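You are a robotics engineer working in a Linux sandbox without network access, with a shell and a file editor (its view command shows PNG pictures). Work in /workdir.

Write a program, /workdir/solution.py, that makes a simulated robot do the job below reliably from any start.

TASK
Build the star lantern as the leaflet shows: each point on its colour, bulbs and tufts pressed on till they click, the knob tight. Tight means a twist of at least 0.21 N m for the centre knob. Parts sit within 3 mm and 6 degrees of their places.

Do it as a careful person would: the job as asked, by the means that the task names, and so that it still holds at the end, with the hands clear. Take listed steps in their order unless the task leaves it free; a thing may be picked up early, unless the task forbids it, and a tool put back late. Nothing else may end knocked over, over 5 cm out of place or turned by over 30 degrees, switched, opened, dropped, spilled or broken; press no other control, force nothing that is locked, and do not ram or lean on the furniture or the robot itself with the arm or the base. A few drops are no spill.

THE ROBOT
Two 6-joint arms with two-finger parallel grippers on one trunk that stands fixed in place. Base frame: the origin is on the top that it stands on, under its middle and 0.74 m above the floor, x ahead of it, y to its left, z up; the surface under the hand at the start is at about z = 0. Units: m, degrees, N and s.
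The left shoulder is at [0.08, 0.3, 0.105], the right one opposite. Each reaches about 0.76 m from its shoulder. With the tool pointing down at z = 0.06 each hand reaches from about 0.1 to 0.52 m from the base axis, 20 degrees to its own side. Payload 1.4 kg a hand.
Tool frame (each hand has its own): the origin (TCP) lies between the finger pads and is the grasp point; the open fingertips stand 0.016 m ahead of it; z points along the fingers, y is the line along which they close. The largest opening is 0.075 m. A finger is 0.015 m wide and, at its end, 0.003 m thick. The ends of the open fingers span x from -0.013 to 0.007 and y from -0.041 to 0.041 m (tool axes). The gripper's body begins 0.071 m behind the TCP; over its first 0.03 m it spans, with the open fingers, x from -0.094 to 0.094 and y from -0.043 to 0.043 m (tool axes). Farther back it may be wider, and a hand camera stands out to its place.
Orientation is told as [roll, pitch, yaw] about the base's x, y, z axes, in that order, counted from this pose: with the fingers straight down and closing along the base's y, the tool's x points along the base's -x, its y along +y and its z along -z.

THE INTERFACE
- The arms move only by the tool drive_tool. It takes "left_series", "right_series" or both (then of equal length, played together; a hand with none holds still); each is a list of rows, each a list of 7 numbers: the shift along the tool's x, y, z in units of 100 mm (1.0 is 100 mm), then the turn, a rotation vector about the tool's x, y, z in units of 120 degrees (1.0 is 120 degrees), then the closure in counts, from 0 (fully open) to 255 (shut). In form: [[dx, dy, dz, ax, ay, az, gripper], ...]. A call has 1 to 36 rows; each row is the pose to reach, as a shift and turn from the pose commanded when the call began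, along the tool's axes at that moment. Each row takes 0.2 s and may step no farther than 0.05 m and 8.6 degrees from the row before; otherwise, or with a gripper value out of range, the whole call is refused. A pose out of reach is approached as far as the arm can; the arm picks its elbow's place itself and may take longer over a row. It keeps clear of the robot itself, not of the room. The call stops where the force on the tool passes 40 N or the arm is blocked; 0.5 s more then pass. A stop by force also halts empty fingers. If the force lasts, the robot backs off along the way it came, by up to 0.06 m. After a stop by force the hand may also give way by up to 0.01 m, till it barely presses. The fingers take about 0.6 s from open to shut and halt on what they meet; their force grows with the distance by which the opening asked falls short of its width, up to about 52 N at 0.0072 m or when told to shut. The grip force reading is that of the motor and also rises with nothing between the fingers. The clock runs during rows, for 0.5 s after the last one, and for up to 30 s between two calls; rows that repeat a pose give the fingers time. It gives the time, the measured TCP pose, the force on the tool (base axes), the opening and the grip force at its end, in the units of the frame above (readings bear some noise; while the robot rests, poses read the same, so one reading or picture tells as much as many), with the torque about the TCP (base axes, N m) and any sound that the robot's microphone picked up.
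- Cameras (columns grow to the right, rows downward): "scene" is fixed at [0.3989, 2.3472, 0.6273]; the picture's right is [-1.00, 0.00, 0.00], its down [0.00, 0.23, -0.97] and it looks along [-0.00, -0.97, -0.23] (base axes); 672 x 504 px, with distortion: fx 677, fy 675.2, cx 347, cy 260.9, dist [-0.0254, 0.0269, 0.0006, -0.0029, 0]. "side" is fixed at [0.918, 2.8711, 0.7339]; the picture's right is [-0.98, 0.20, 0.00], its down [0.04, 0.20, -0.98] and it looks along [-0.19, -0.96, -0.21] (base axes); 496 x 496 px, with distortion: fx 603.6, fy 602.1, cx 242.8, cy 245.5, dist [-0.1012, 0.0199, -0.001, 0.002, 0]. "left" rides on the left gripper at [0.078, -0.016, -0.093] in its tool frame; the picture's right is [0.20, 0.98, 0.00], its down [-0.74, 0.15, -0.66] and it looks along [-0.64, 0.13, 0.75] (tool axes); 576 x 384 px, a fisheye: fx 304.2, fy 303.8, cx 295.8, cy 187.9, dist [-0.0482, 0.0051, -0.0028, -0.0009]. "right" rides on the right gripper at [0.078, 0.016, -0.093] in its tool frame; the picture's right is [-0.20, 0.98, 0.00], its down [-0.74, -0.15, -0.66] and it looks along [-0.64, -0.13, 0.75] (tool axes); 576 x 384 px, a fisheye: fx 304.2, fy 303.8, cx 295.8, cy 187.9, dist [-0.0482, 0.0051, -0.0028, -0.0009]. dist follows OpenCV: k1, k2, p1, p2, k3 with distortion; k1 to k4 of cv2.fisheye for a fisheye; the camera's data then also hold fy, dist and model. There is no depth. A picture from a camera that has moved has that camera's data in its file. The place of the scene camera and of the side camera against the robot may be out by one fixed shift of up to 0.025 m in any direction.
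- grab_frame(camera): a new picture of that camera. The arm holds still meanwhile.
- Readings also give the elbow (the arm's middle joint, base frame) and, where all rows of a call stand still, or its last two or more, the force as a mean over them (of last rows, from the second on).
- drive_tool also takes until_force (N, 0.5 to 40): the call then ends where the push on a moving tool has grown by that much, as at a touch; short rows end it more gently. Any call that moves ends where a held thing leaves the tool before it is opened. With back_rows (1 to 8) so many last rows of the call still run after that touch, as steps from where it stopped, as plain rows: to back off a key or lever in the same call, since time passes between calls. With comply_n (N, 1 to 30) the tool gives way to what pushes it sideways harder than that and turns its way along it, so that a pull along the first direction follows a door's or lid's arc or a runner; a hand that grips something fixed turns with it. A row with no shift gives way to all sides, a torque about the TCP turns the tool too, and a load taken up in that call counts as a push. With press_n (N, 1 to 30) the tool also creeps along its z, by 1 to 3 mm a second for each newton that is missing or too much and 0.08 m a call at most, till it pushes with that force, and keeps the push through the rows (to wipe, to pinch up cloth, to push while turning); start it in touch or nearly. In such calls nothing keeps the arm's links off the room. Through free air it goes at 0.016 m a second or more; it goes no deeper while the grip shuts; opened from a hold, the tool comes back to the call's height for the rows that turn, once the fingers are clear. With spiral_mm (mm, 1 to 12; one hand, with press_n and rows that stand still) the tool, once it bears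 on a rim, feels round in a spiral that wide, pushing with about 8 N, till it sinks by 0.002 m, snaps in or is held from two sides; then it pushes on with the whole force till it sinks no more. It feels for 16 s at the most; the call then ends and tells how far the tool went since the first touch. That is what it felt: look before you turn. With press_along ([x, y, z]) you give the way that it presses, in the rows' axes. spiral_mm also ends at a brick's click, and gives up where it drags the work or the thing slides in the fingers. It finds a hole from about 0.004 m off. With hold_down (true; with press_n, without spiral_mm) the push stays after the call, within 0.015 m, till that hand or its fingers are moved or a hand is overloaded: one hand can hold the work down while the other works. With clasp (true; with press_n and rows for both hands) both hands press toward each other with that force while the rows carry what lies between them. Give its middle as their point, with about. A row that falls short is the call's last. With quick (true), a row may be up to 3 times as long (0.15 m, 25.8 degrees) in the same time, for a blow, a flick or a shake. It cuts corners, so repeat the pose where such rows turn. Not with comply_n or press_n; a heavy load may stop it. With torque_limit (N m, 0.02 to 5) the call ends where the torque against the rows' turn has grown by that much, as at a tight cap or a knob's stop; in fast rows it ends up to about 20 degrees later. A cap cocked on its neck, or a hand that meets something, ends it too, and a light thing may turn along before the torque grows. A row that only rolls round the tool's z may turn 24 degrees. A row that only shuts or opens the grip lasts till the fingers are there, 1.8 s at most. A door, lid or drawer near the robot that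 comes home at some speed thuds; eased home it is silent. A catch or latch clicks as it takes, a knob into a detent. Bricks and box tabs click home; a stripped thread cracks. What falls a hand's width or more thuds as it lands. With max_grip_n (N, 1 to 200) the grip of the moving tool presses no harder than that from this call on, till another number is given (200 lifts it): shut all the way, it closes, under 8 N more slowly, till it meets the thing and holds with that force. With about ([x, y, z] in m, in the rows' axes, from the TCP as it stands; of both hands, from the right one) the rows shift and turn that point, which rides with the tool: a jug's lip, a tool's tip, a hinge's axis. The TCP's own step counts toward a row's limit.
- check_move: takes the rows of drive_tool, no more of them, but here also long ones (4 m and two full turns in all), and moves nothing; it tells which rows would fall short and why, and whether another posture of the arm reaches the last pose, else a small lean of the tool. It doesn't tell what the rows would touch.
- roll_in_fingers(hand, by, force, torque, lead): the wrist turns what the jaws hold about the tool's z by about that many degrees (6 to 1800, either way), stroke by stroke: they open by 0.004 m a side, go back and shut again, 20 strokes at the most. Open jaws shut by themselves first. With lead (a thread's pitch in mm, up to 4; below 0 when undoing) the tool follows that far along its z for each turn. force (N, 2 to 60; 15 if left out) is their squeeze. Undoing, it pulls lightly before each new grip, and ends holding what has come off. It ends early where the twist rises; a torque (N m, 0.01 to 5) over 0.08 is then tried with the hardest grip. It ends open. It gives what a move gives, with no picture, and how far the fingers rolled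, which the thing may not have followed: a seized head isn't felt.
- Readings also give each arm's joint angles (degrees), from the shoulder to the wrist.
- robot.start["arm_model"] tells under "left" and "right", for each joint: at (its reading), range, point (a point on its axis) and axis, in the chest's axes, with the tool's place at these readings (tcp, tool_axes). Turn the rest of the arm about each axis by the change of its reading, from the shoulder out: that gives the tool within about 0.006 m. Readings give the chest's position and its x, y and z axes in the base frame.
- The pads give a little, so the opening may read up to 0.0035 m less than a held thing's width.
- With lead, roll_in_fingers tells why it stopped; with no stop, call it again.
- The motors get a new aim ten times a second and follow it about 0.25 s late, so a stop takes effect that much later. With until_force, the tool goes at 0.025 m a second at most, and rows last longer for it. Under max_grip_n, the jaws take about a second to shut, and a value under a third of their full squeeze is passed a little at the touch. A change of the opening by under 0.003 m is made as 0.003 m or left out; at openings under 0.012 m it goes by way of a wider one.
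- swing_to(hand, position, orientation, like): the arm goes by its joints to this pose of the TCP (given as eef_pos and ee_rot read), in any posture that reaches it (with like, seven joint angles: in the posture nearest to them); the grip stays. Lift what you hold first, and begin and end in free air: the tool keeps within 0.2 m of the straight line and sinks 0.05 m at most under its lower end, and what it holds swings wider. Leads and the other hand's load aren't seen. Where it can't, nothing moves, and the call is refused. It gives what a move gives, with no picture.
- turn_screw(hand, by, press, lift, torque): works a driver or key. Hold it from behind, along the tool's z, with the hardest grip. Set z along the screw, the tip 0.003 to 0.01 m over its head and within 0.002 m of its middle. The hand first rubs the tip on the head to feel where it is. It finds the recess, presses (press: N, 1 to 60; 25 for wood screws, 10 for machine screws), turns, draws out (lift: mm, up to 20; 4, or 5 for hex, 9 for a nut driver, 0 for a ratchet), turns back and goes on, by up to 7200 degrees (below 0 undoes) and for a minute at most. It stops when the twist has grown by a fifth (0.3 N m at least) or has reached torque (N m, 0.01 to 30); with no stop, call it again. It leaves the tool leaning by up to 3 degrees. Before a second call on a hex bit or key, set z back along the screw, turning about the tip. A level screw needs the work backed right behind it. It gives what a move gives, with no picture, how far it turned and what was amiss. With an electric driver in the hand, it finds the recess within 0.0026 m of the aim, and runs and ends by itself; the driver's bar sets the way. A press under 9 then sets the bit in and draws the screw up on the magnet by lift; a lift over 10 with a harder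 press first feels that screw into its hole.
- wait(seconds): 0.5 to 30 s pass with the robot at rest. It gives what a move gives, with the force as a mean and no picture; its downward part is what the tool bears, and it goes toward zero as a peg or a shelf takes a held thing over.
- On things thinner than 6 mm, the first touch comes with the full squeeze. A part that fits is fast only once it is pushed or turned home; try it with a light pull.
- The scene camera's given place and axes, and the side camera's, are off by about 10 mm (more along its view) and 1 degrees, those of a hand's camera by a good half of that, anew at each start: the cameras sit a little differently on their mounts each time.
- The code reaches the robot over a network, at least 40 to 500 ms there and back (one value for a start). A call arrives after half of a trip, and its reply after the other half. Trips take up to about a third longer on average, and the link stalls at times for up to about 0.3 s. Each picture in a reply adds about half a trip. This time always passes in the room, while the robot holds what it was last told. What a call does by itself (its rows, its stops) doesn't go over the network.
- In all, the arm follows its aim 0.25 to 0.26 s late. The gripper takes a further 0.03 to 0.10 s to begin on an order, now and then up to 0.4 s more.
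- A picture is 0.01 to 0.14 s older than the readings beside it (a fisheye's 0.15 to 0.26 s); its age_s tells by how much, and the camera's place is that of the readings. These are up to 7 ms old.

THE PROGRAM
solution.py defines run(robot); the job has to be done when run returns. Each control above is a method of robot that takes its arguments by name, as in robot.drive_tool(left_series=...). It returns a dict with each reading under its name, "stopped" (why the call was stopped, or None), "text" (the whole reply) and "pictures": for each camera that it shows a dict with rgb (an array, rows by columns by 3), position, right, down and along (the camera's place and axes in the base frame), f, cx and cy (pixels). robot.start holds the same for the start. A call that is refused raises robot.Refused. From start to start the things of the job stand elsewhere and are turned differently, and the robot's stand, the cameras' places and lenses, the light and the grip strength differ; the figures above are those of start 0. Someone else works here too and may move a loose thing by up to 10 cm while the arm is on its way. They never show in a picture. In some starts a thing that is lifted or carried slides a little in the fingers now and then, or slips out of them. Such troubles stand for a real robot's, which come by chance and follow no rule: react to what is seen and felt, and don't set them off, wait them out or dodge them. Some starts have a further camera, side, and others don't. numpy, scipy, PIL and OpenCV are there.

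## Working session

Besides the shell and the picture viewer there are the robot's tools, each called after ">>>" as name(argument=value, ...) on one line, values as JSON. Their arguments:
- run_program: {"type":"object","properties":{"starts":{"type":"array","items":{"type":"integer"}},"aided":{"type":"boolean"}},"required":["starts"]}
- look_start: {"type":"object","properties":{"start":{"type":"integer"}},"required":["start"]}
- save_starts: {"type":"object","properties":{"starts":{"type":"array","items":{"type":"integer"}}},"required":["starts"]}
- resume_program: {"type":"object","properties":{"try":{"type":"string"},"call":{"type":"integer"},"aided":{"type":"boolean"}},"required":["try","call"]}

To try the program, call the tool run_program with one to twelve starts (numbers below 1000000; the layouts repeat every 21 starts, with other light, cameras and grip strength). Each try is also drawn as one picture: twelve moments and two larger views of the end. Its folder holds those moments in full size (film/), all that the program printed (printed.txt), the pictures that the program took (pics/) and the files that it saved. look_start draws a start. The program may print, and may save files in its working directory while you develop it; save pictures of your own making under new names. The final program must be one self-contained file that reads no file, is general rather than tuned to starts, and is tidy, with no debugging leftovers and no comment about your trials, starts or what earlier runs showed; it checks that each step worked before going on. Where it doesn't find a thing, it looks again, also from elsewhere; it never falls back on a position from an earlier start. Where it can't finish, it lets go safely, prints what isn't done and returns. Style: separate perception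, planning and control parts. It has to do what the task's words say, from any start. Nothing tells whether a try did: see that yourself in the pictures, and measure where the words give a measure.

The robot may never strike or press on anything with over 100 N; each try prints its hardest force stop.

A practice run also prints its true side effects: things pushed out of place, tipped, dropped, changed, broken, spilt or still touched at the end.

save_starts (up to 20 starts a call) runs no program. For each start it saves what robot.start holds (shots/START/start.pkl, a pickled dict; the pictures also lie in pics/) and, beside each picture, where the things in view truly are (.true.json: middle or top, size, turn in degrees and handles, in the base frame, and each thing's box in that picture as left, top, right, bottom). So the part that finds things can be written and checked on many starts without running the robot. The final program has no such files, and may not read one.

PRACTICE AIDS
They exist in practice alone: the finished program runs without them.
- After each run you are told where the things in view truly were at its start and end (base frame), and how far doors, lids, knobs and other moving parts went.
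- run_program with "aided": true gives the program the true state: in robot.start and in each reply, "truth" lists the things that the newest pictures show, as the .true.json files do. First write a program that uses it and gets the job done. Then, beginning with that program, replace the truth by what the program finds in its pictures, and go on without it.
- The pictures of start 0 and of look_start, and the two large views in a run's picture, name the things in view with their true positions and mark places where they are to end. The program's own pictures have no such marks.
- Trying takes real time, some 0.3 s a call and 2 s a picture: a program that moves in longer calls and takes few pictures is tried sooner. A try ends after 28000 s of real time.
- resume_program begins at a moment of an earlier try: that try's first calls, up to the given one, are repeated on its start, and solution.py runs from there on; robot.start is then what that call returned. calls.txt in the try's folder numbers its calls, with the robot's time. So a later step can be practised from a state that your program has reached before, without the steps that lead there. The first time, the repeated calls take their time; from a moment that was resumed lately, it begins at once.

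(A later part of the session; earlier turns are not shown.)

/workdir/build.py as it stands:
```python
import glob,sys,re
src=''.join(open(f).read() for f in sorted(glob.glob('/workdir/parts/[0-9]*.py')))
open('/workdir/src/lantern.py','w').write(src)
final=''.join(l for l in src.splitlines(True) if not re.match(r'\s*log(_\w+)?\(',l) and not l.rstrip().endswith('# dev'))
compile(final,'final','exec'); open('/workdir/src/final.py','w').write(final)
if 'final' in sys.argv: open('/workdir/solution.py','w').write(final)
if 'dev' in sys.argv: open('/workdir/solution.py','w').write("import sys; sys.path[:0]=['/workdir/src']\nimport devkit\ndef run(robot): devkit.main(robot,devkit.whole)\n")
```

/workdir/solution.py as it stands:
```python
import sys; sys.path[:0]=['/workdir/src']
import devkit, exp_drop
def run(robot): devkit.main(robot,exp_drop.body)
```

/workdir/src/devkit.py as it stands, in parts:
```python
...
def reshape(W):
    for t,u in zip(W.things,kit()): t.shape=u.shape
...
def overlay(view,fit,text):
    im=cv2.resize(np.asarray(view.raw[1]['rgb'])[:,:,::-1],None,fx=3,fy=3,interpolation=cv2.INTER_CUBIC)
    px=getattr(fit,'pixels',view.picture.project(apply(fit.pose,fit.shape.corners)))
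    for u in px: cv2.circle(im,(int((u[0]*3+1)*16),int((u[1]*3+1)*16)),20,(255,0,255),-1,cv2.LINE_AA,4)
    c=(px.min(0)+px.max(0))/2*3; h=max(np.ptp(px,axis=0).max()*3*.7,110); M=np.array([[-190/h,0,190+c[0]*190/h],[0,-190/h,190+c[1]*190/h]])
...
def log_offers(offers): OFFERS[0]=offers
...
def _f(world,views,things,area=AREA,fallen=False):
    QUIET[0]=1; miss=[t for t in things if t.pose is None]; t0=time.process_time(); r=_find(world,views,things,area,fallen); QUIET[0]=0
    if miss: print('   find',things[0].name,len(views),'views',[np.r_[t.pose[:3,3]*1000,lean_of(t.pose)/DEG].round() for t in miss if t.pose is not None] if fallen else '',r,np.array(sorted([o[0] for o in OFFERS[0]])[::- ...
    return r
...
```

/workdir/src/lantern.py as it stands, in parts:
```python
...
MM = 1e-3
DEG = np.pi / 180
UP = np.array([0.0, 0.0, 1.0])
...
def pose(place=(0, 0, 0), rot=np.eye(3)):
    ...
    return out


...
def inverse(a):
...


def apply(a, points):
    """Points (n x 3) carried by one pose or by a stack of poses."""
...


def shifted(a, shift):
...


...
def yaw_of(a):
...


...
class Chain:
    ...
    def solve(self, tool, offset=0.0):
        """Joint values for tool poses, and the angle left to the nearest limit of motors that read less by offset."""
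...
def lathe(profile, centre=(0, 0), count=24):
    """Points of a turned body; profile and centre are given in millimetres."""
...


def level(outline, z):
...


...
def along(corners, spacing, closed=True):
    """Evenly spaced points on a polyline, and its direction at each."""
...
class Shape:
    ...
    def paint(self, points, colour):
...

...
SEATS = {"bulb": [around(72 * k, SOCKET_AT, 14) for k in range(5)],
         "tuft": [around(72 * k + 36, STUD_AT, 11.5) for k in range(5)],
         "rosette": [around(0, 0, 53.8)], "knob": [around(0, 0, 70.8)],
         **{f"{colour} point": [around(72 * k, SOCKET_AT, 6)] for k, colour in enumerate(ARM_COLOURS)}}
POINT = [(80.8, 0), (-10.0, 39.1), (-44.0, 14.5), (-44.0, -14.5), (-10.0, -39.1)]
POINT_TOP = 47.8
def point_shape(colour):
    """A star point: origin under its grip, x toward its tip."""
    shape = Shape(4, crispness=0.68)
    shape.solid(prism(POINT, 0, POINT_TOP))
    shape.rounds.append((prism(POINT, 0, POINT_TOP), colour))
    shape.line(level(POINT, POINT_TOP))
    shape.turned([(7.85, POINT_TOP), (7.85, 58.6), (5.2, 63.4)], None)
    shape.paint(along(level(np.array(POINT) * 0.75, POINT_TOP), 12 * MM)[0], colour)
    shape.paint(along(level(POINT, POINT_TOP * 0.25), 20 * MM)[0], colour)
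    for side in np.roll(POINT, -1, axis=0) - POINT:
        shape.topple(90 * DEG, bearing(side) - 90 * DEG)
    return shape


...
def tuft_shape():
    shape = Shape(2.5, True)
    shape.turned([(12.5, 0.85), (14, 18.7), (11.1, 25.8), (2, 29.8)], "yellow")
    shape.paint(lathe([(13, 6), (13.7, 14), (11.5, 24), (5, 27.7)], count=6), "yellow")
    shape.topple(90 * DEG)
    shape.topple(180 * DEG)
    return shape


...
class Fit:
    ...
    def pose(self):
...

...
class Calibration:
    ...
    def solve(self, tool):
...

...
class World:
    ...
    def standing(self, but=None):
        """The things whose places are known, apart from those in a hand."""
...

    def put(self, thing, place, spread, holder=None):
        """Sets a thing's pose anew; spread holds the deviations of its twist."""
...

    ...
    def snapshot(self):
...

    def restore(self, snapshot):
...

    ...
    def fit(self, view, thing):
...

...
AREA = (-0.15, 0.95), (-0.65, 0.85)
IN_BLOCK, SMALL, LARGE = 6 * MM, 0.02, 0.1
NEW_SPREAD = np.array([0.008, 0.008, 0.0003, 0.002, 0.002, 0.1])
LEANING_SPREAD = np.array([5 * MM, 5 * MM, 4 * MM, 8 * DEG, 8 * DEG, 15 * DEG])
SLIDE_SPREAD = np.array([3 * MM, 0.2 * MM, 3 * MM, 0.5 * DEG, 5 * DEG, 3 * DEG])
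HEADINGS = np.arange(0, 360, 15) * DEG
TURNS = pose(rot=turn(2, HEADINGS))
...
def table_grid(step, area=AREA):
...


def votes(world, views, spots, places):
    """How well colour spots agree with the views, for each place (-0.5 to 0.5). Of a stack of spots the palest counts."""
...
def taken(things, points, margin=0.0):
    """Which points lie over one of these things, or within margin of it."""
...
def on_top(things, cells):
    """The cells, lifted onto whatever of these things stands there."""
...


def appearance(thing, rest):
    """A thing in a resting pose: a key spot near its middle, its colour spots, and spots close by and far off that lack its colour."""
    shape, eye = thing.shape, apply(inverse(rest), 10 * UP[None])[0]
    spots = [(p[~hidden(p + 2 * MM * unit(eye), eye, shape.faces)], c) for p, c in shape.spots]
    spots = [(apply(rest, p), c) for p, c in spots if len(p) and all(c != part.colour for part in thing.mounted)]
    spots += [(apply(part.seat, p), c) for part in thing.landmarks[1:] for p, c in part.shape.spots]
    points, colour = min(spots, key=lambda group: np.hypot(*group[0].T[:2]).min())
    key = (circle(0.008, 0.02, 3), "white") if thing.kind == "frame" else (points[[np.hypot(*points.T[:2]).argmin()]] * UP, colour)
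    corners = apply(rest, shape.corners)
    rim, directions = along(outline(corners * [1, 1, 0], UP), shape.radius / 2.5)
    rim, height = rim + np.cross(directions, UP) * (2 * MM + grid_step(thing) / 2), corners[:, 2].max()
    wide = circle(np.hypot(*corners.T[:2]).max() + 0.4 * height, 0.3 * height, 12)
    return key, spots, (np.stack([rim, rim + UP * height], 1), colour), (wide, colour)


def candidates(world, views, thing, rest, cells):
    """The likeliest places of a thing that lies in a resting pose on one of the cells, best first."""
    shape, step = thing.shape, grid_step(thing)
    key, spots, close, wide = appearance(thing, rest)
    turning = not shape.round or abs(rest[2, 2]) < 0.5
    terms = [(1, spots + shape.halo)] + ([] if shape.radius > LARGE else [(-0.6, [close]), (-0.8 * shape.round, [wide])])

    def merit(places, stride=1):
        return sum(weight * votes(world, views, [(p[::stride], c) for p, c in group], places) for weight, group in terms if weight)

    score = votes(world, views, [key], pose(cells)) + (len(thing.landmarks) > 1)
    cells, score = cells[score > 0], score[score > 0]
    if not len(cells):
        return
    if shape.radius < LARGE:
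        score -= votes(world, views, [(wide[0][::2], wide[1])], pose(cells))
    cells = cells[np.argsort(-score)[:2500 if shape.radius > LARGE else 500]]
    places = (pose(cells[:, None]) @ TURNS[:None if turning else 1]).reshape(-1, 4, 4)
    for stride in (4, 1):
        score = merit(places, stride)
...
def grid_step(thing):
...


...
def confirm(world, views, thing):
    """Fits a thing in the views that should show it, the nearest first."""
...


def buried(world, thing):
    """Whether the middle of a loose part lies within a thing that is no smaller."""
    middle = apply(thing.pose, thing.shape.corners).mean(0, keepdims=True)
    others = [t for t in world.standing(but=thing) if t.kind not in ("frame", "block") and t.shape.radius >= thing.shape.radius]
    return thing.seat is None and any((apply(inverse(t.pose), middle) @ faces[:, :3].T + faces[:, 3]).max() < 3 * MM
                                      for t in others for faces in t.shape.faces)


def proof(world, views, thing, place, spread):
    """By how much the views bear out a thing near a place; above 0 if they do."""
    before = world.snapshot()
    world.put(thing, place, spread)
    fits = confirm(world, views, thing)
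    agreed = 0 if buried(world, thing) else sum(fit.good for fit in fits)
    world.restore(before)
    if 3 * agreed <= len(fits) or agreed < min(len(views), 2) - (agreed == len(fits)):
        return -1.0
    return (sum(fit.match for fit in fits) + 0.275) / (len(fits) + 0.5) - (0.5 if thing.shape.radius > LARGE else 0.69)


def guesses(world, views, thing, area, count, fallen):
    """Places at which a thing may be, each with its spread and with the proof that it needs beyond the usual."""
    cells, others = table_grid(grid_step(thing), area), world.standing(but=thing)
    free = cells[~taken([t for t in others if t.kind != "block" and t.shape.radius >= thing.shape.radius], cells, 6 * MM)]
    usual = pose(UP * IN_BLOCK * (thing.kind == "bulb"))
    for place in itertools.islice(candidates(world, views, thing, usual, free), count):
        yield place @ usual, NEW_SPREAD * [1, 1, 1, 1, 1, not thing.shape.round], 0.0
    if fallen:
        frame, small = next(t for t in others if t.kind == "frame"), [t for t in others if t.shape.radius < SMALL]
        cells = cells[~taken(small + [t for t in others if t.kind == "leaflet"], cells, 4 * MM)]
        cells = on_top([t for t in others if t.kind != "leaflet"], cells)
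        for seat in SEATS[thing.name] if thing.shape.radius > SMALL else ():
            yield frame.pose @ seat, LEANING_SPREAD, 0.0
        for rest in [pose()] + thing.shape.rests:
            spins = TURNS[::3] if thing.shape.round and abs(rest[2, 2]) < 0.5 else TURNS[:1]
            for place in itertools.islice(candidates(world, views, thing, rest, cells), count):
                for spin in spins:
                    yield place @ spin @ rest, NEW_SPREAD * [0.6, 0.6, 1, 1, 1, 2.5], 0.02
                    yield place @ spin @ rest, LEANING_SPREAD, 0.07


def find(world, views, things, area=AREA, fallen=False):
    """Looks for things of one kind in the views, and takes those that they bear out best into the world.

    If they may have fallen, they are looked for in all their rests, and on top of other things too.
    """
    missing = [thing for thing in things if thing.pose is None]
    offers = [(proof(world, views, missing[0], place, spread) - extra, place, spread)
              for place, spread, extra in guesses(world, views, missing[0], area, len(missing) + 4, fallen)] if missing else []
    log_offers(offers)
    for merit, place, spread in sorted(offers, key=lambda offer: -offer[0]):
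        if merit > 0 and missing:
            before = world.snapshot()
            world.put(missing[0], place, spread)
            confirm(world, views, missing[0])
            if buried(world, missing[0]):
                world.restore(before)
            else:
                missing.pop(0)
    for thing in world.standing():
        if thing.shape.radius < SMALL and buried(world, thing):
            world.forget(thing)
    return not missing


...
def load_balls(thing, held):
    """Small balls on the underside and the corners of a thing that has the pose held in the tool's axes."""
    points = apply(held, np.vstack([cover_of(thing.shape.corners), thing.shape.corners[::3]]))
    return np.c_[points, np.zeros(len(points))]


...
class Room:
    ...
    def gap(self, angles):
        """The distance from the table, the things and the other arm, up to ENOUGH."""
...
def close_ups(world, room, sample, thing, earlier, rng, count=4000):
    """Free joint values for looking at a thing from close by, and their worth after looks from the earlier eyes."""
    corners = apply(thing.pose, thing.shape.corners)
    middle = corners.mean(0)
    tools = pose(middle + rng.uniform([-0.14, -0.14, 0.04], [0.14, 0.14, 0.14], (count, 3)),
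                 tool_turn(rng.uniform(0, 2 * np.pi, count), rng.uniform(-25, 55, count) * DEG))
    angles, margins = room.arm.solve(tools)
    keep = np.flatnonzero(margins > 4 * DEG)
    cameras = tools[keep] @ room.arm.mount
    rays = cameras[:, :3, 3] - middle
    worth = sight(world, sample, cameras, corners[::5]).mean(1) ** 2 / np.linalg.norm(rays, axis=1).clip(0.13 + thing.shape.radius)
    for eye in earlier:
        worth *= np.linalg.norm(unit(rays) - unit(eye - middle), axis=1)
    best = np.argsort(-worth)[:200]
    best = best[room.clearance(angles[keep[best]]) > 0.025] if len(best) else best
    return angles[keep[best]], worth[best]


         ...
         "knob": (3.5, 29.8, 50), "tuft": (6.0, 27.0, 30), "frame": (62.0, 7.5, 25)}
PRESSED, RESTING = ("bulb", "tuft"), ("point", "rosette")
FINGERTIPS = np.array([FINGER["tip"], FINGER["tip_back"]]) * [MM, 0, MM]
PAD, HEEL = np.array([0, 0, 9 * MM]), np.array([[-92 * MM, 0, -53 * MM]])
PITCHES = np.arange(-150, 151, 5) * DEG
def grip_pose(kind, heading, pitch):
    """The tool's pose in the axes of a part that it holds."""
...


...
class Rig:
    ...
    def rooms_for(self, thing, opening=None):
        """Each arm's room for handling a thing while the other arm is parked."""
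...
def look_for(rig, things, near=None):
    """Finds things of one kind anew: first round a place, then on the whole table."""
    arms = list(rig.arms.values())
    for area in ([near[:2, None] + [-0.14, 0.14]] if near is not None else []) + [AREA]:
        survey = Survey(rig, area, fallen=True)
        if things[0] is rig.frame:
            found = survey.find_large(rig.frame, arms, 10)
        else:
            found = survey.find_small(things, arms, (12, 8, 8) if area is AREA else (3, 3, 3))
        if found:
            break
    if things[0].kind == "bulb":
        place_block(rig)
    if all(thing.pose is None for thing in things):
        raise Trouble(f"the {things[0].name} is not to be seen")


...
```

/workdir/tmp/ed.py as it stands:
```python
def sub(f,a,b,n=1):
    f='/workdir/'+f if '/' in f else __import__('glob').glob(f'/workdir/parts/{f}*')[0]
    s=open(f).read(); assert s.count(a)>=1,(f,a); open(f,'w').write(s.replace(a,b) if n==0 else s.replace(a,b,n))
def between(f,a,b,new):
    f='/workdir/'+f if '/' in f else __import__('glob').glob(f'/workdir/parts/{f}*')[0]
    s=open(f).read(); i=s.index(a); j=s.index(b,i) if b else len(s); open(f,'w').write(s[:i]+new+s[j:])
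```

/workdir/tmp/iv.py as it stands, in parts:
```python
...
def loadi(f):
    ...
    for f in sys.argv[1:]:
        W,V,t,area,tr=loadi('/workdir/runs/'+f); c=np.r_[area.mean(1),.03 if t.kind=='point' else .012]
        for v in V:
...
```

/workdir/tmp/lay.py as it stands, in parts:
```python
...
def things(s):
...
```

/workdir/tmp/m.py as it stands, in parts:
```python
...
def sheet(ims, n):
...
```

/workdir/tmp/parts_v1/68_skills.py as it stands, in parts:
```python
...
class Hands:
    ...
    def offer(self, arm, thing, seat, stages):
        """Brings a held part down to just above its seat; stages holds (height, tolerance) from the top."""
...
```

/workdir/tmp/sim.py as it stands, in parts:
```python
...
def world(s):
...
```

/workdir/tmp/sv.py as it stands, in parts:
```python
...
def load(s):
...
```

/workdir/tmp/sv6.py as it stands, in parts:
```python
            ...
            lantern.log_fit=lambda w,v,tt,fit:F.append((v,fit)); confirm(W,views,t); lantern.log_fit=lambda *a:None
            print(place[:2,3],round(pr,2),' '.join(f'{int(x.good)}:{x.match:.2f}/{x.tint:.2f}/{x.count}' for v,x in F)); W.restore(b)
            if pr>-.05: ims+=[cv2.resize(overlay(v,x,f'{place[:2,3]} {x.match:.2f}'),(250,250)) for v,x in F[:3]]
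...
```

View /workdir/tmp/a.png

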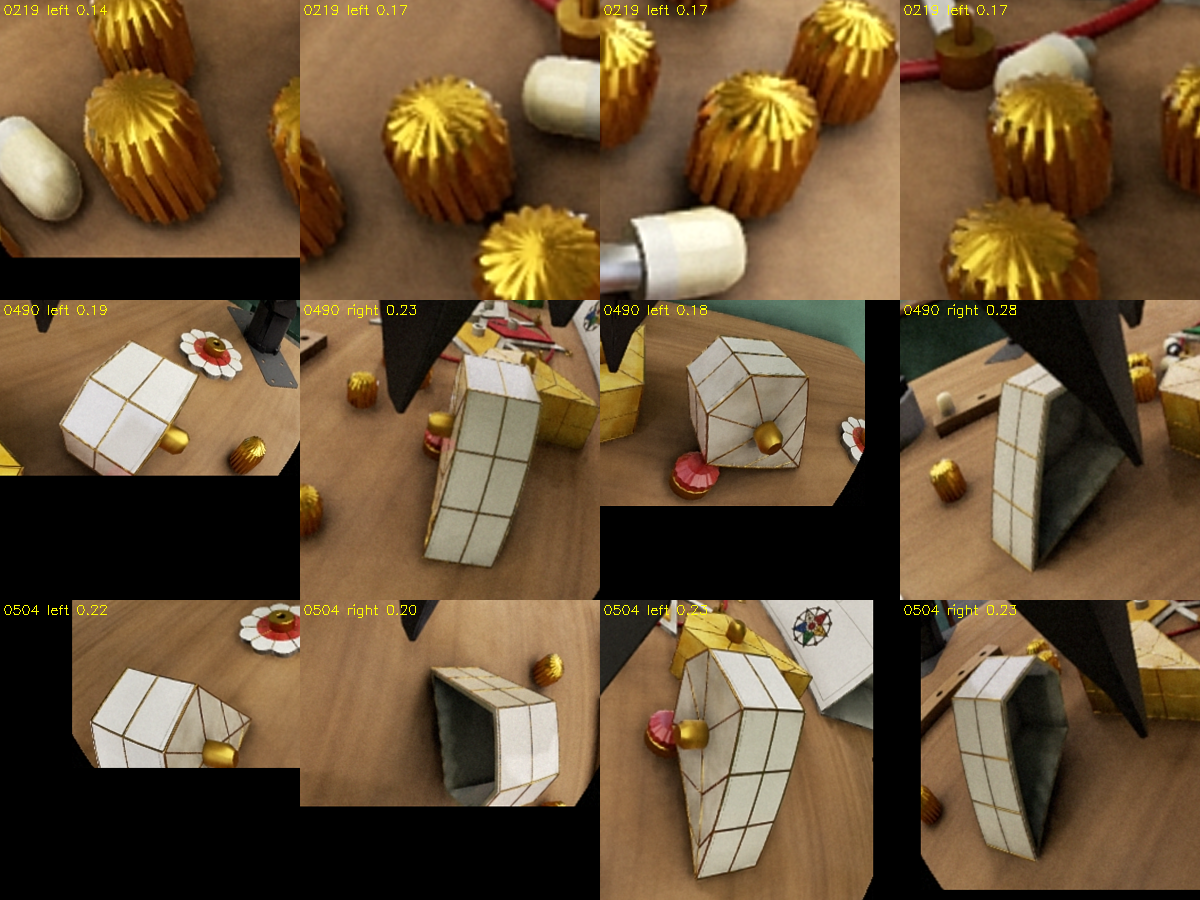

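```bash
cd /workdir/tmp; cat > e10.py <<'EOF'
from ed import *
sub('20','''    for side in np.roll(POINT, -1, axis=0) - POINT:''','''    shape.paint(along(level(np.array(POINT) * 0.5, 0), 14 * MM)[0], "dark")
    for side in np.roll(POINT, -1, axis=0) - POINT:''')
sub('45','''if len(p) and all(c != part.colour for part in thing.mounted)]''','''if len(p) and c not in ["dark"] + [part.colour for part in thing.mounted]]''')
sub('45','''    score = votes(world, views, [key], pose(cells)) + (len(thing.landmarks) > 1)
''','''    score = votes(world, views, [key], pose(cells)) + (len(thing.landmarks) > 1) if len(cells) else np.zeros(0)
''')
between('45','def buried(','def guesses(','''def buried(world, thing):
    """Whether the core of a loose part reaches into a thing that is no smaller."""
    corners = apply(thing.pose, thing.shape.corners)
    core = 0.4 * corners + 0.6 * corners.mean(0)
    others = [t for t in world.standing(but=thing) if t.kind not in ("frame", "block") and t.shape.radius >= thing.shape.radius]
    return thing.seat is None and any((apply(inverse(t.pose), core) @ faces[:, :3].T + faces[:, 3]).max(1).min() < -MM
                                      for t in others for faces in t.shape.faces)


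def proof(world, views, thing, place, spread):
    """By how much the views bear out a thing near a place; above 0 if they do."""
    before = world.snapshot()
    world.put(thing, place, spread)
    fits = confirm(world, views, thing)
    agreed, impossible = sum(fit.good for fit in fits), buried(world, thing)
    world.restore(before)
    merit = (sum(fit.match for fit in fits) + 0.275) / (len(fits) + 0.5) - (0.5 if thing.shape.radius > LARGE else 0.69)
    doubtful = 3 * agreed <= len(fits) or agreed < min(len(views), 2) - (agreed == len(fits))
    return -1.0 if impossible else merit - 0.5 * doubtful


''')
between('45','def guesses(','''    for merit, place, spread in sorted(offers''','''def usual_places(world, views, thing, cells, count):
    """Places at which a thing may stand on the table, or a bulb in its block."""
    others = [t for t in world.standing(but=thing) if t.kind != "block" and t.shape.radius >= thing.shape.radius]
    rest = pose(UP * IN_BLOCK * (thing.kind == "bulb"))
    for place in itertools.islice(candidates(world, views, thing, rest, cells[~taken(others, cells, 6 * MM)]), count):
        yield place @ rest


def fallen_places(world, views, thing, cells, count):
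    """Places at which a thing may lie in any of its rests, on the table or on top of other things."""
    others = world.standing(but=thing)
    cells = cells[~taken([t for t in others if t.kind == "leaflet" or t.shape.radius < SMALL], cells, 4 * MM)]
    cells = on_top([t for t in others if t.kind != "leaflet"], cells)
    for seat in SEATS[thing.name] if thing.kind in RESTING else ():
        yield next(t for t in others if t.kind == "frame").pose @ seat
    for rest in [pose()] + thing.shape.rests:
        spins = TURNS[::3] if thing.shape.round and abs(rest[2, 2]) < 0.5 else TURNS[:1]
        for place in itertools.islice(candidates(world, views, thing, rest, cells), count):
            yield from place @ spins @ rest


def offers_for(world, views, thing, area, count, fallen):
    """Places at which a thing may be, as (merit, pose, spread), the best first."""
    def rated(places, spread, handicap):
        return [(proof(world, views, thing, place, spread) - handicap, place, spread) for place in places]

    cells = table_grid(grid_step(thing), area)
    offers = rated(usual_places(world, views, thing, cells, count + 4), NEW_SPREAD * [1, 1, 1, 1, 1, not thing.shape.round], 0)
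    if fallen:
        offers += rated(fallen_places(world, views, thing, cells, count + 2), FALLEN_SPREAD, 0.02)
        offers += rated([offer[1] for offer in sorted(offers, key=lambda offer: -offer[0])[:count + 7]], LEANING_SPREAD, 0.07)
    return sorted(offers, key=lambda offer: -offer[0])


def find(world, views, things, area=AREA, fallen=False):
    """Looks for things of one kind in the views, and takes those that they bear out best into the world."""
    missing = [thing for thing in things if thing.pose is None]
    offers = offers_for(world, views, missing[0], area, len(missing), fallen) if missing else []
    log_offers(offers)
''')
sub('45','''in sorted(offers, key=lambda offer: -offer[0]):
        if merit''','''in offers:
        if merit''')
sub('45','''LEANING_SPREAD =''','''FALLEN_SPREAD = np.array([5 * MM, 5 * MM, 0.5 * MM, 0.2 * DEG, 0.2 * DEG, 15 * DEG])
LEANING_SPREAD =''')
sub('55','''PRESSED, RESTING = ("bulb", "tuft"), ("point", "rosette")
''','')
sub('20','''POINT = [(80.8''','''PRESSED, RESTING = ("bulb", "tuft"), ("point", "rosette")
POINT = [(80.8''')
sub('67','near[:2, None] + [-0.14, 0.14]','near[:2, None] + [-0.17, 0.17]')
sub('67','else (3, 3, 3))','else (4, 4))')
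EOF
python e10.py; cd ..; python build.py dev; cd tmp; cat > iv2.py <<'EOF'
from iv import *
ims=[]
for f in sys.argv[1:]:
    W,V,t,area,tr=loadi('/workdir/runs/'+f); t0=time.process_time(); O=offers_for(W,V,t,area,1,True); print(f[-17:],t.name,f'{time.process_time()-t0:.0f}s'); seen=[]
    for m,p,s in O:
        b=W.snapshot(); W.put(t,p,s); F=[]; lantern.log_fit=lambda w,v,tt,fit:F.append((v,fit)); confirm(W,V,t); lantern.log_fit=lambda *a:None; q=t.pose; W.restore(b)
        if any(np.linalg.norm((q-o)[:3,2])<.3 and np.linalg.norm((q-o)[:3,3])<.01 and (t.shape.round or np.linalg.norm((q-o)[:3,0])<.3) for o in seen): continue
        print(f'   {m:.2f}',(q[:3,3]*1000).round(),'axis',q[:3,2],' '.join(f'{int(x.good)}:{x.match:.2f}/{x.tint:.2f}' for v,x in F))
        if not seen: ims+=[cv2.resize(overlay(v,x,f'{f[-8:-4]} {x.match:.2f}'),(250,250)) for v,x in F[:3]]
        seen.append(q)
        if len(seen)>2: break
cv2.imwrite('a.png',sheet(ims,6))
EOF
python iv2.py $(cd ../runs; ls 037_start63/insp* | head -1; ls 037_start60/insp* | sed -n '5p;6p;7p;8p;9p;19p;20p')
```

```text
t63/insp_0077.pkl tuft 9s
   0.09 [242.  35.  14.] axis [-0.26 -0.97 -0.  ] 1:0.90/0.94 1:0.80/0.96 1:0.72/0.78 1:0.89/0.88
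   0.03 [234.   9.  14.] axis [ 0.26  0.97 -0.  ] 1:0.82/0.92 1:0.68/0.92 1:0.75/0.72 1:0.80/0.87
   -0.03 [238.  22.   0.] axis [ 0. -0.  1.] 1:0.72/0.94 1:0.65/0.92 1:0.65/0.80 1:0.67/0.83
t60/insp_0490.pkl white point 12s
   -0.07 [ 315. -103.   46.] axis [-0.85  0.52  0.03] 0:0.69/0.48 0:0.51/0.93 1:0.81/0.94 1:0.83/0.65
   -0.66 [531. 201.   6.] axis [0. 0. 1.] 
   -0.68 [276. -80.  32.] axis [ 0.68 -0.74  0.  ] 0:0.52/0.21 0:0.66/0.28 0:0.70/0.42 0:0.48/0.70
t60/insp_0504.pkl white point 9s
   -0.66 [530. 201.   6.] axis [0. 0. 1.] 
   -0.69 [325. -36.  92.] axis [ 0.62 -0.79  0.  ] 0:0.50/0.37
   -0.77 [ 324. -120.   32.] axis [-0.59  0.81  0.  ] 0:0.47/0.82 0:0.33/0.70 0:0.47/0.90
t60/insp_0552.pkl white point 12s
   -0.66 [530. 201.   6.] axis [0. 0. 1.] 
   -0.79 [ 318. -114.   38.] axis [-0.8   0.61  0.  ] 0:0.37/0.88 0:0.45/0.81 0:0.50/0.88 0:0.31/0.89
   -0.79 [ 328. -104.   44.] axis [-0.9   0.45  0.  ] 0:0.34/0.85 0:0.46/0.84 0:0.53/0.79 0:0.48/0.97
t60/insp_0608.pkl white point 10s
   -0.07 [ 316. -103.   46.] axis [-0.87  0.49  0.06] 0:0.57/0.85 0:0.44/0.74 1:0.87/0.98 1:0.96/0.91
   -0.66 [283. -80.  32.] axis [ 0.93 -0.36  0.  ] 0:0.73/0.41 0:0.45/0.39 0:0.49/0.45
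   -0.66 [530. 201.   6.] axis [-0.  0.  1.] 
t60/insp_0634.pkl white point 9s
   -0.02 [ 316. -106.   43.] axis [-0.85  0.53  0.01] 1:0.88/0.93 0:0.50/0.84 1:0.90/0.92 1:0.79/0.79
   -0.08 [275. -79.  42.] axis [ 0.85 -0.52 -0.02] 1:0.92/0.91 0:0.41/0.34 1:0.84/0.43 0:0.63/0.34
   -0.66 [530. 201.   6.] axis [0. 0. 1.] 0:0.62/0.36
t60/insp_1065.pkl white point 10s
   0.04 [ 316. -112.   32.] axis [-0.9   0.43  0.  ] 0:0.45/0.91 1:0.84/0.82 1:0.94/0.94 1:0.87/0.79
   0.03 [271. -92.  32.] axis [ 0.91 -0.42  0.02] 1:0.90/0.29 1:0.88/0.43 0:0.70/0.48
   -0.62 [532. 201.   5.] axis [ 0. -0.  1.] 0:0.47/0.34 0:0.73/0.43
t60/insp_1100.pkl white point 8s
   0.16 [ 314. -111.   32.] axis [-0.92  0.4   0.  ] 1:0.85/0.84 1:0.86/0.88 1:0.98/0.93 1:0.96/0.98
   0.08 [269. -94.  32.] axis [ 0.92 -0.4  -0.  ] 1:0.77/0.36 1:0.80/0.93 1:0.96/0.43 1:0.76/0.54
   -0.63 [278. -72.  32.] axis [ 0.92 -0.39  0.  ] 0:0.73/0.39 1:0.90/0.94 0:0.37/0.41 0:0.33/0.52
```

View /workdir/tmp/a.png

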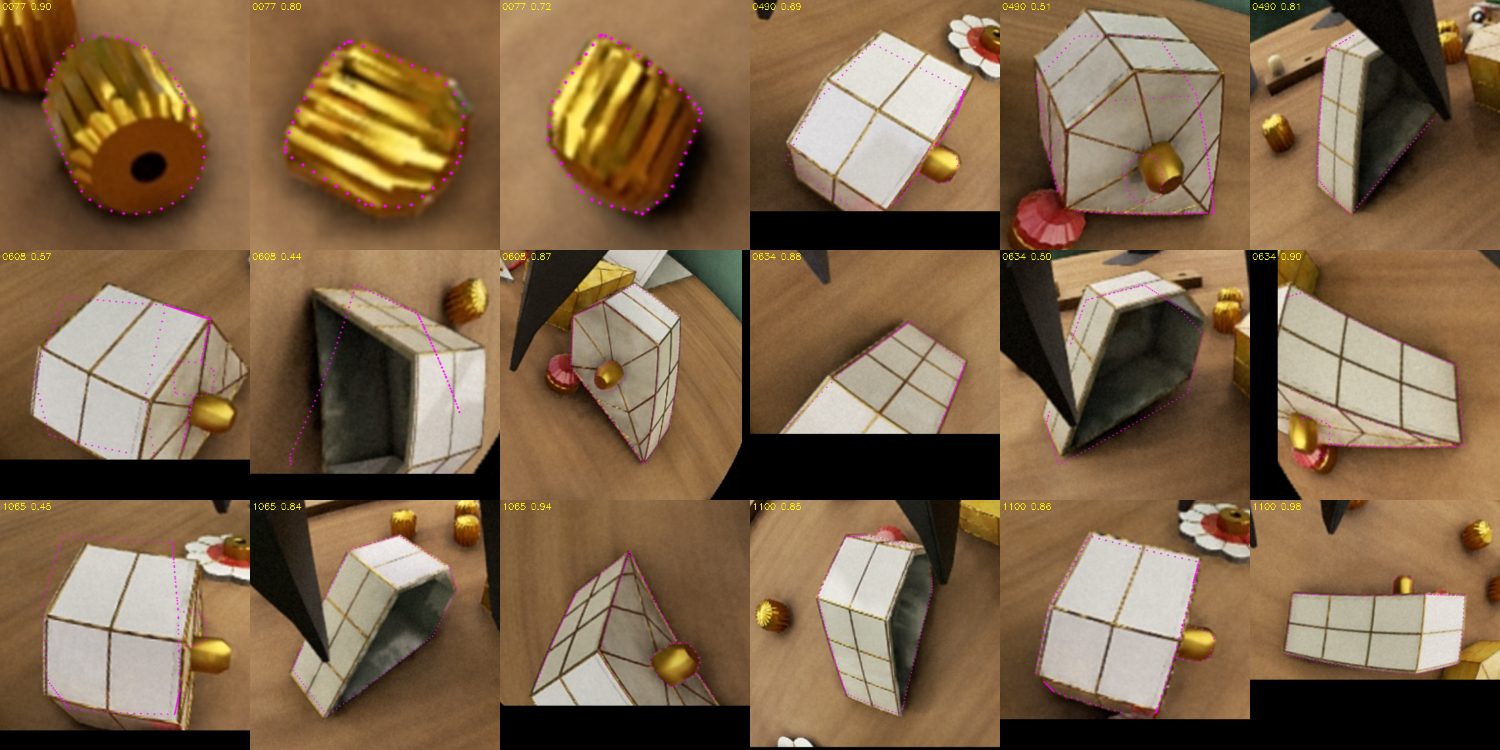

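```bash
cd /workdir/tmp; cat > e11.py <<'EOF'
from ed import *
between('45','def proof(','''    agreed, impossible''','''def try_at(world, views, thing, place, spread):
    """Puts a thing at a place and fits it in the views; once more from there if only some of them agree."""
    before = world.snapshot()
    world.put(thing, place, spread)
    fits = confirm(world, views, thing)
    if len({fit.good for fit in fits}) < 2:
        return fits
    place = thing.pose
    world.restore(before)
    world.put(thing, place, spread)
    return confirm(world, views, thing)


def proof(world, views, thing, place, spread):
    """By how much the views bear out a thing near a place; above 0 if they do."""
    before = world.snapshot()
    fits = try_at(world, views, thing, place, spread)
''')
between('45','''    merit = (sum(fit.match''','''def usual_places''','''    if impossible or not fits:
        return -1.0
    match = (sum(fit.match for fit in fits) + 0.275) / (len(fits) + 0.5) - 0.25 * max(0.7 - np.mean([fit.tint for fit in fits]), 0)
    doubtful = 3 * agreed <= len(fits) or agreed < min(len(views), 2) - (agreed == len(fits))
    return match - (0.5 if thing.shape.radius > LARGE else 0.69) - 0.5 * doubtful


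''')
sub('45','''            world.put(missing[0], place, spread)
            confirm(world, views, missing[0])
''','''            try_at(world, views, missing[0], place, spread)
''')
sub('20','''(11.1, 25.8), (2, 29.8)], "yellow")
    shape.paint(lathe([(13, 6), (13.7, 14), (11.5, 24), (5, 27.7)], count=6), "yellow")
''','''(11.1, 25.8), (2, 29.8)], "yellow", rims=[(3, 0.85)])
    shape.paint(lathe([(7, 0.85), (13, 6), (13.7, 14), (11.5, 24), (5, 27.7)], count=6), "yellow")
    shape.paint(lathe([(1, 0.85)], count=4), "dark")
''')
sub('52','''.mean(1) ** 2 / np.linalg.norm(rays, axis=1).clip(0.13 + thing.shape.radius)''','''.mean(1) ** 4 / np.linalg.norm(rays, axis=1).clip(0.12 + 1.6 * thing.shape.radius)''')
sub('52','rng.uniform([-0.14, -0.14, 0.04], [0.14, 0.14, 0.14], (count, 3))','rng.uniform([-0.15, -0.15, 0.04], [0.15, 0.15, 0.18], (count, 3))')
sub('52','corners[::5]','corners[::3]')
EOF
python e11.py; cd ..; python build.py dev; cd tmp; python iv2.py $(cd ../runs; ls 037_start63/insp* | head -1; ls 037_start60/insp* | sed -n '1p;2p;5p;6p;7p;8p;9p;19p;20p') | grep -v "  -0.[5-9]\|  -1.0" ; cat > t9.py <<'EOF'
from sv import *
B,_=pickle.load(open('/workdir/runs/037_start60/ck369.pkl','rb')); reshape(B.world); W=B.world
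k=[t for t in W.things if t.kind=='knob'][0]
for t in W.standing():
    if np.linalg.norm((t.pose-k.pose)[:2,3])<.15: print(t.name,t.pose[:3,3]*1000,yaw_of(t.pose)/DEG)
for h,room in B.rig.rooms_for(k).items():
    tools=k.pose@grip_pose('knob',HEADINGS,PITCHES[24:44,None]); q,m=room.arm.solve(shifted(tools,UP*.008)); g=room.gap(q[m>0]); print(h,np.sort(g)[::-1][:8]*1000)
EOF
python t9.py
```

```text
t63/insp_0077.pkl tuft 13s
   0.07 [242.  35.  14.] axis [-0.27 -0.96  0.  ] 1:0.82/0.97 1:0.76/0.96 1:0.77/0.83 1:0.89/0.88
   0.01 [235.   9.  14.] axis [0.24 0.97 0.  ] 1:0.76/0.92 1:0.76/0.77 1:0.63/0.64 1:0.81/0.75
   -0.03 [238.  22.   0.] axis [ 0. -0.  1.] 1:0.72/0.94 1:0.65/0.92 1:0.65/0.80 1:0.67/0.83
t60/insp_0112.pkl bulb 13s
   0.20 [354.  78.   9.] axis [-0.82  0.57  0.  ] 1:0.88/0.78 1:1.00/0.68 1:0.93/0.74 1:1.00/0.71
   0.10 [322. 100.   9.] axis [ 0.82 -0.57  0.  ] 1:1.00/0.74 1:0.90/0.76 1:0.69/0.72 1:0.77/0.64
   -0.06 [349.  72.   9.] axis [-0.6  0.8  0. ] 1:0.74/0.79 1:0.71/0.75 1:0.60/0.67 1:0.59/0.83
t60/insp_0219.pkl tuft 14s
   0.13 [305.  82.   0.] axis [0. 0. 1.] 1:0.84/0.92 1:0.88/0.89 1:0.86/0.91 1:0.82/0.87
   0.05 [304.  84.  28.] axis [ 0. -0. -1.] 1:0.67/0.68 0:0.32/0.52 1:0.73/0.69 1:0.64/0.72
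   -0.05 [312.  72.  14.] axis [-0.49  0.87 -0.  ] 1:0.78/0.81 1:0.62/0.79 1:0.61/0.84 0:0.52/0.90
t60/insp_0490.pkl white point 12s
   0.08 [ 315. -103.   46.] axis [-0.85  0.52  0.03] 0:0.69/0.48 0:0.51/0.93 1:0.81/0.94 1:0.83/0.65
t60/insp_0504.pkl white point 10s
t60/insp_0552.pkl white point 12s
t60/insp_0608.pkl white point 10s
   0.09 [ 316. -103.   46.] axis [-0.87  0.49  0.06] 0:0.57/0.85 0:0.44/0.74 1:0.87/0.98 1:0.96/0.91
t60/insp_0634.pkl white point 10s
   0.12 [ 316. -106.   43.] axis [-0.85  0.53  0.01] 1:0.88/0.93 0:0.50/0.84 1:0.90/0.92 1:0.79/0.79
   -0.07 [275. -79.  42.] axis [ 0.85 -0.52 -0.02] 1:0.92/0.91 0:0.41/0.34 1:0.84/0.43 0:0.63/0.34
t60/insp_1065.pkl white point 10s
   0.11 [ 316. -112.   32.] axis [-0.9   0.43  0.  ] 0:0.45/0.91 1:0.84/0.82 1:0.94/0.94 1:0.87/0.79
   -0.03 [271. -92.  32.] axis [ 0.91 -0.41  0.  ] 1:0.88/0.28 1:0.76/0.43 0:0.66/0.49
t60/insp_1100.pkl white point 13s
   0.16 [ 314. -111.   32.] axis [-0.92  0.4   0.  ] 1:0.85/0.84 1:0.86/0.88 1:0.98/0.93 1:0.96/0.98
   0.08 [270. -92.  35.] axis [ 0.92 -0.4  -0.01] 1:0.92/0.32 1:0.89/0.93 0:0.64/0.43 1:0.73/0.59
   -0.18 [ 316. -107.   29.] axis [-0.91  0.41  0.01] 0:0.53/0.73 0:0.58/0.91 1:0.87/0.92 0:0.45/0.93
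white point [ 287.47 -123.      0.04] -57.61510546138556
yellow point [363.08 -39.47  -0.01] -49.646703110740134
knob [293.71 -48.67   0.1 ] -5.5595014711027766e-08
tuft [304.32  81.86  -0.  ] 5.8904957121567585e-08
tuft [175.52 -87.9   -0.04] -1.2871878441295371e-08
tuft [314.26  41.76  -0.06] 8.568488146591768e-09
tuft [250.66  28.7   -0.02] -6.992314638026611e-09
bulb [354.26  76.55   9.1 ] 78.54892474214748
left [4.5  2.58 2.53 2.36 1.66 1.61 1.47 0.72]
right [5.44 5.42 5.42 5.11 4.5  3.56 3.51 2.67]
```

```bash
cd /workdir && ls && wc -l parts/*.py && cat build.py
```

```text
build.py
parts
pics
runs
shots
solution.py
src
start0
tmp
   145 parts/10_geometry.py
   274 parts/20_shapes.py
   107 parts/30_vision.py
   422 parts/40_world.py
   239 parts/45_search.py
   154 parts/50_room.py
    58 parts/52_views.py
   208 parts/55_grips.py
    70 parts/57_reach.py
   205 parts/60_control.py
    81 parts/65_rig.py
   154 parts/67_survey.py
   277 parts/68_skills.py
   201 parts/70_task.py
  2595 total
import glob,sys,re
src=''.join(open(f).read() for f in sorted(glob.glob('/workdir/parts/[0-9]*.py')))
open('/workdir/src/lantern.py','w').write(src)
final=''.join(l for l in src.splitlines(True) if not re.match(r'\s*log(_\w+)?\(',l) and not l.rstrip().endswith('# dev'))
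compile(final,'final','exec'); open('/workdir/src/final.py','w').write(final)
if 'final' in sys.argv: open('/workdir/solution.py','w').write(final)
if 'dev' in sys.argv: open('/workdir/solution.py','w').write("import sys; sys.path[:0]=['/workdir/src']\nimport devkit\ndef run(robot): devkit.main(robot,devkit.whole)\n")
```

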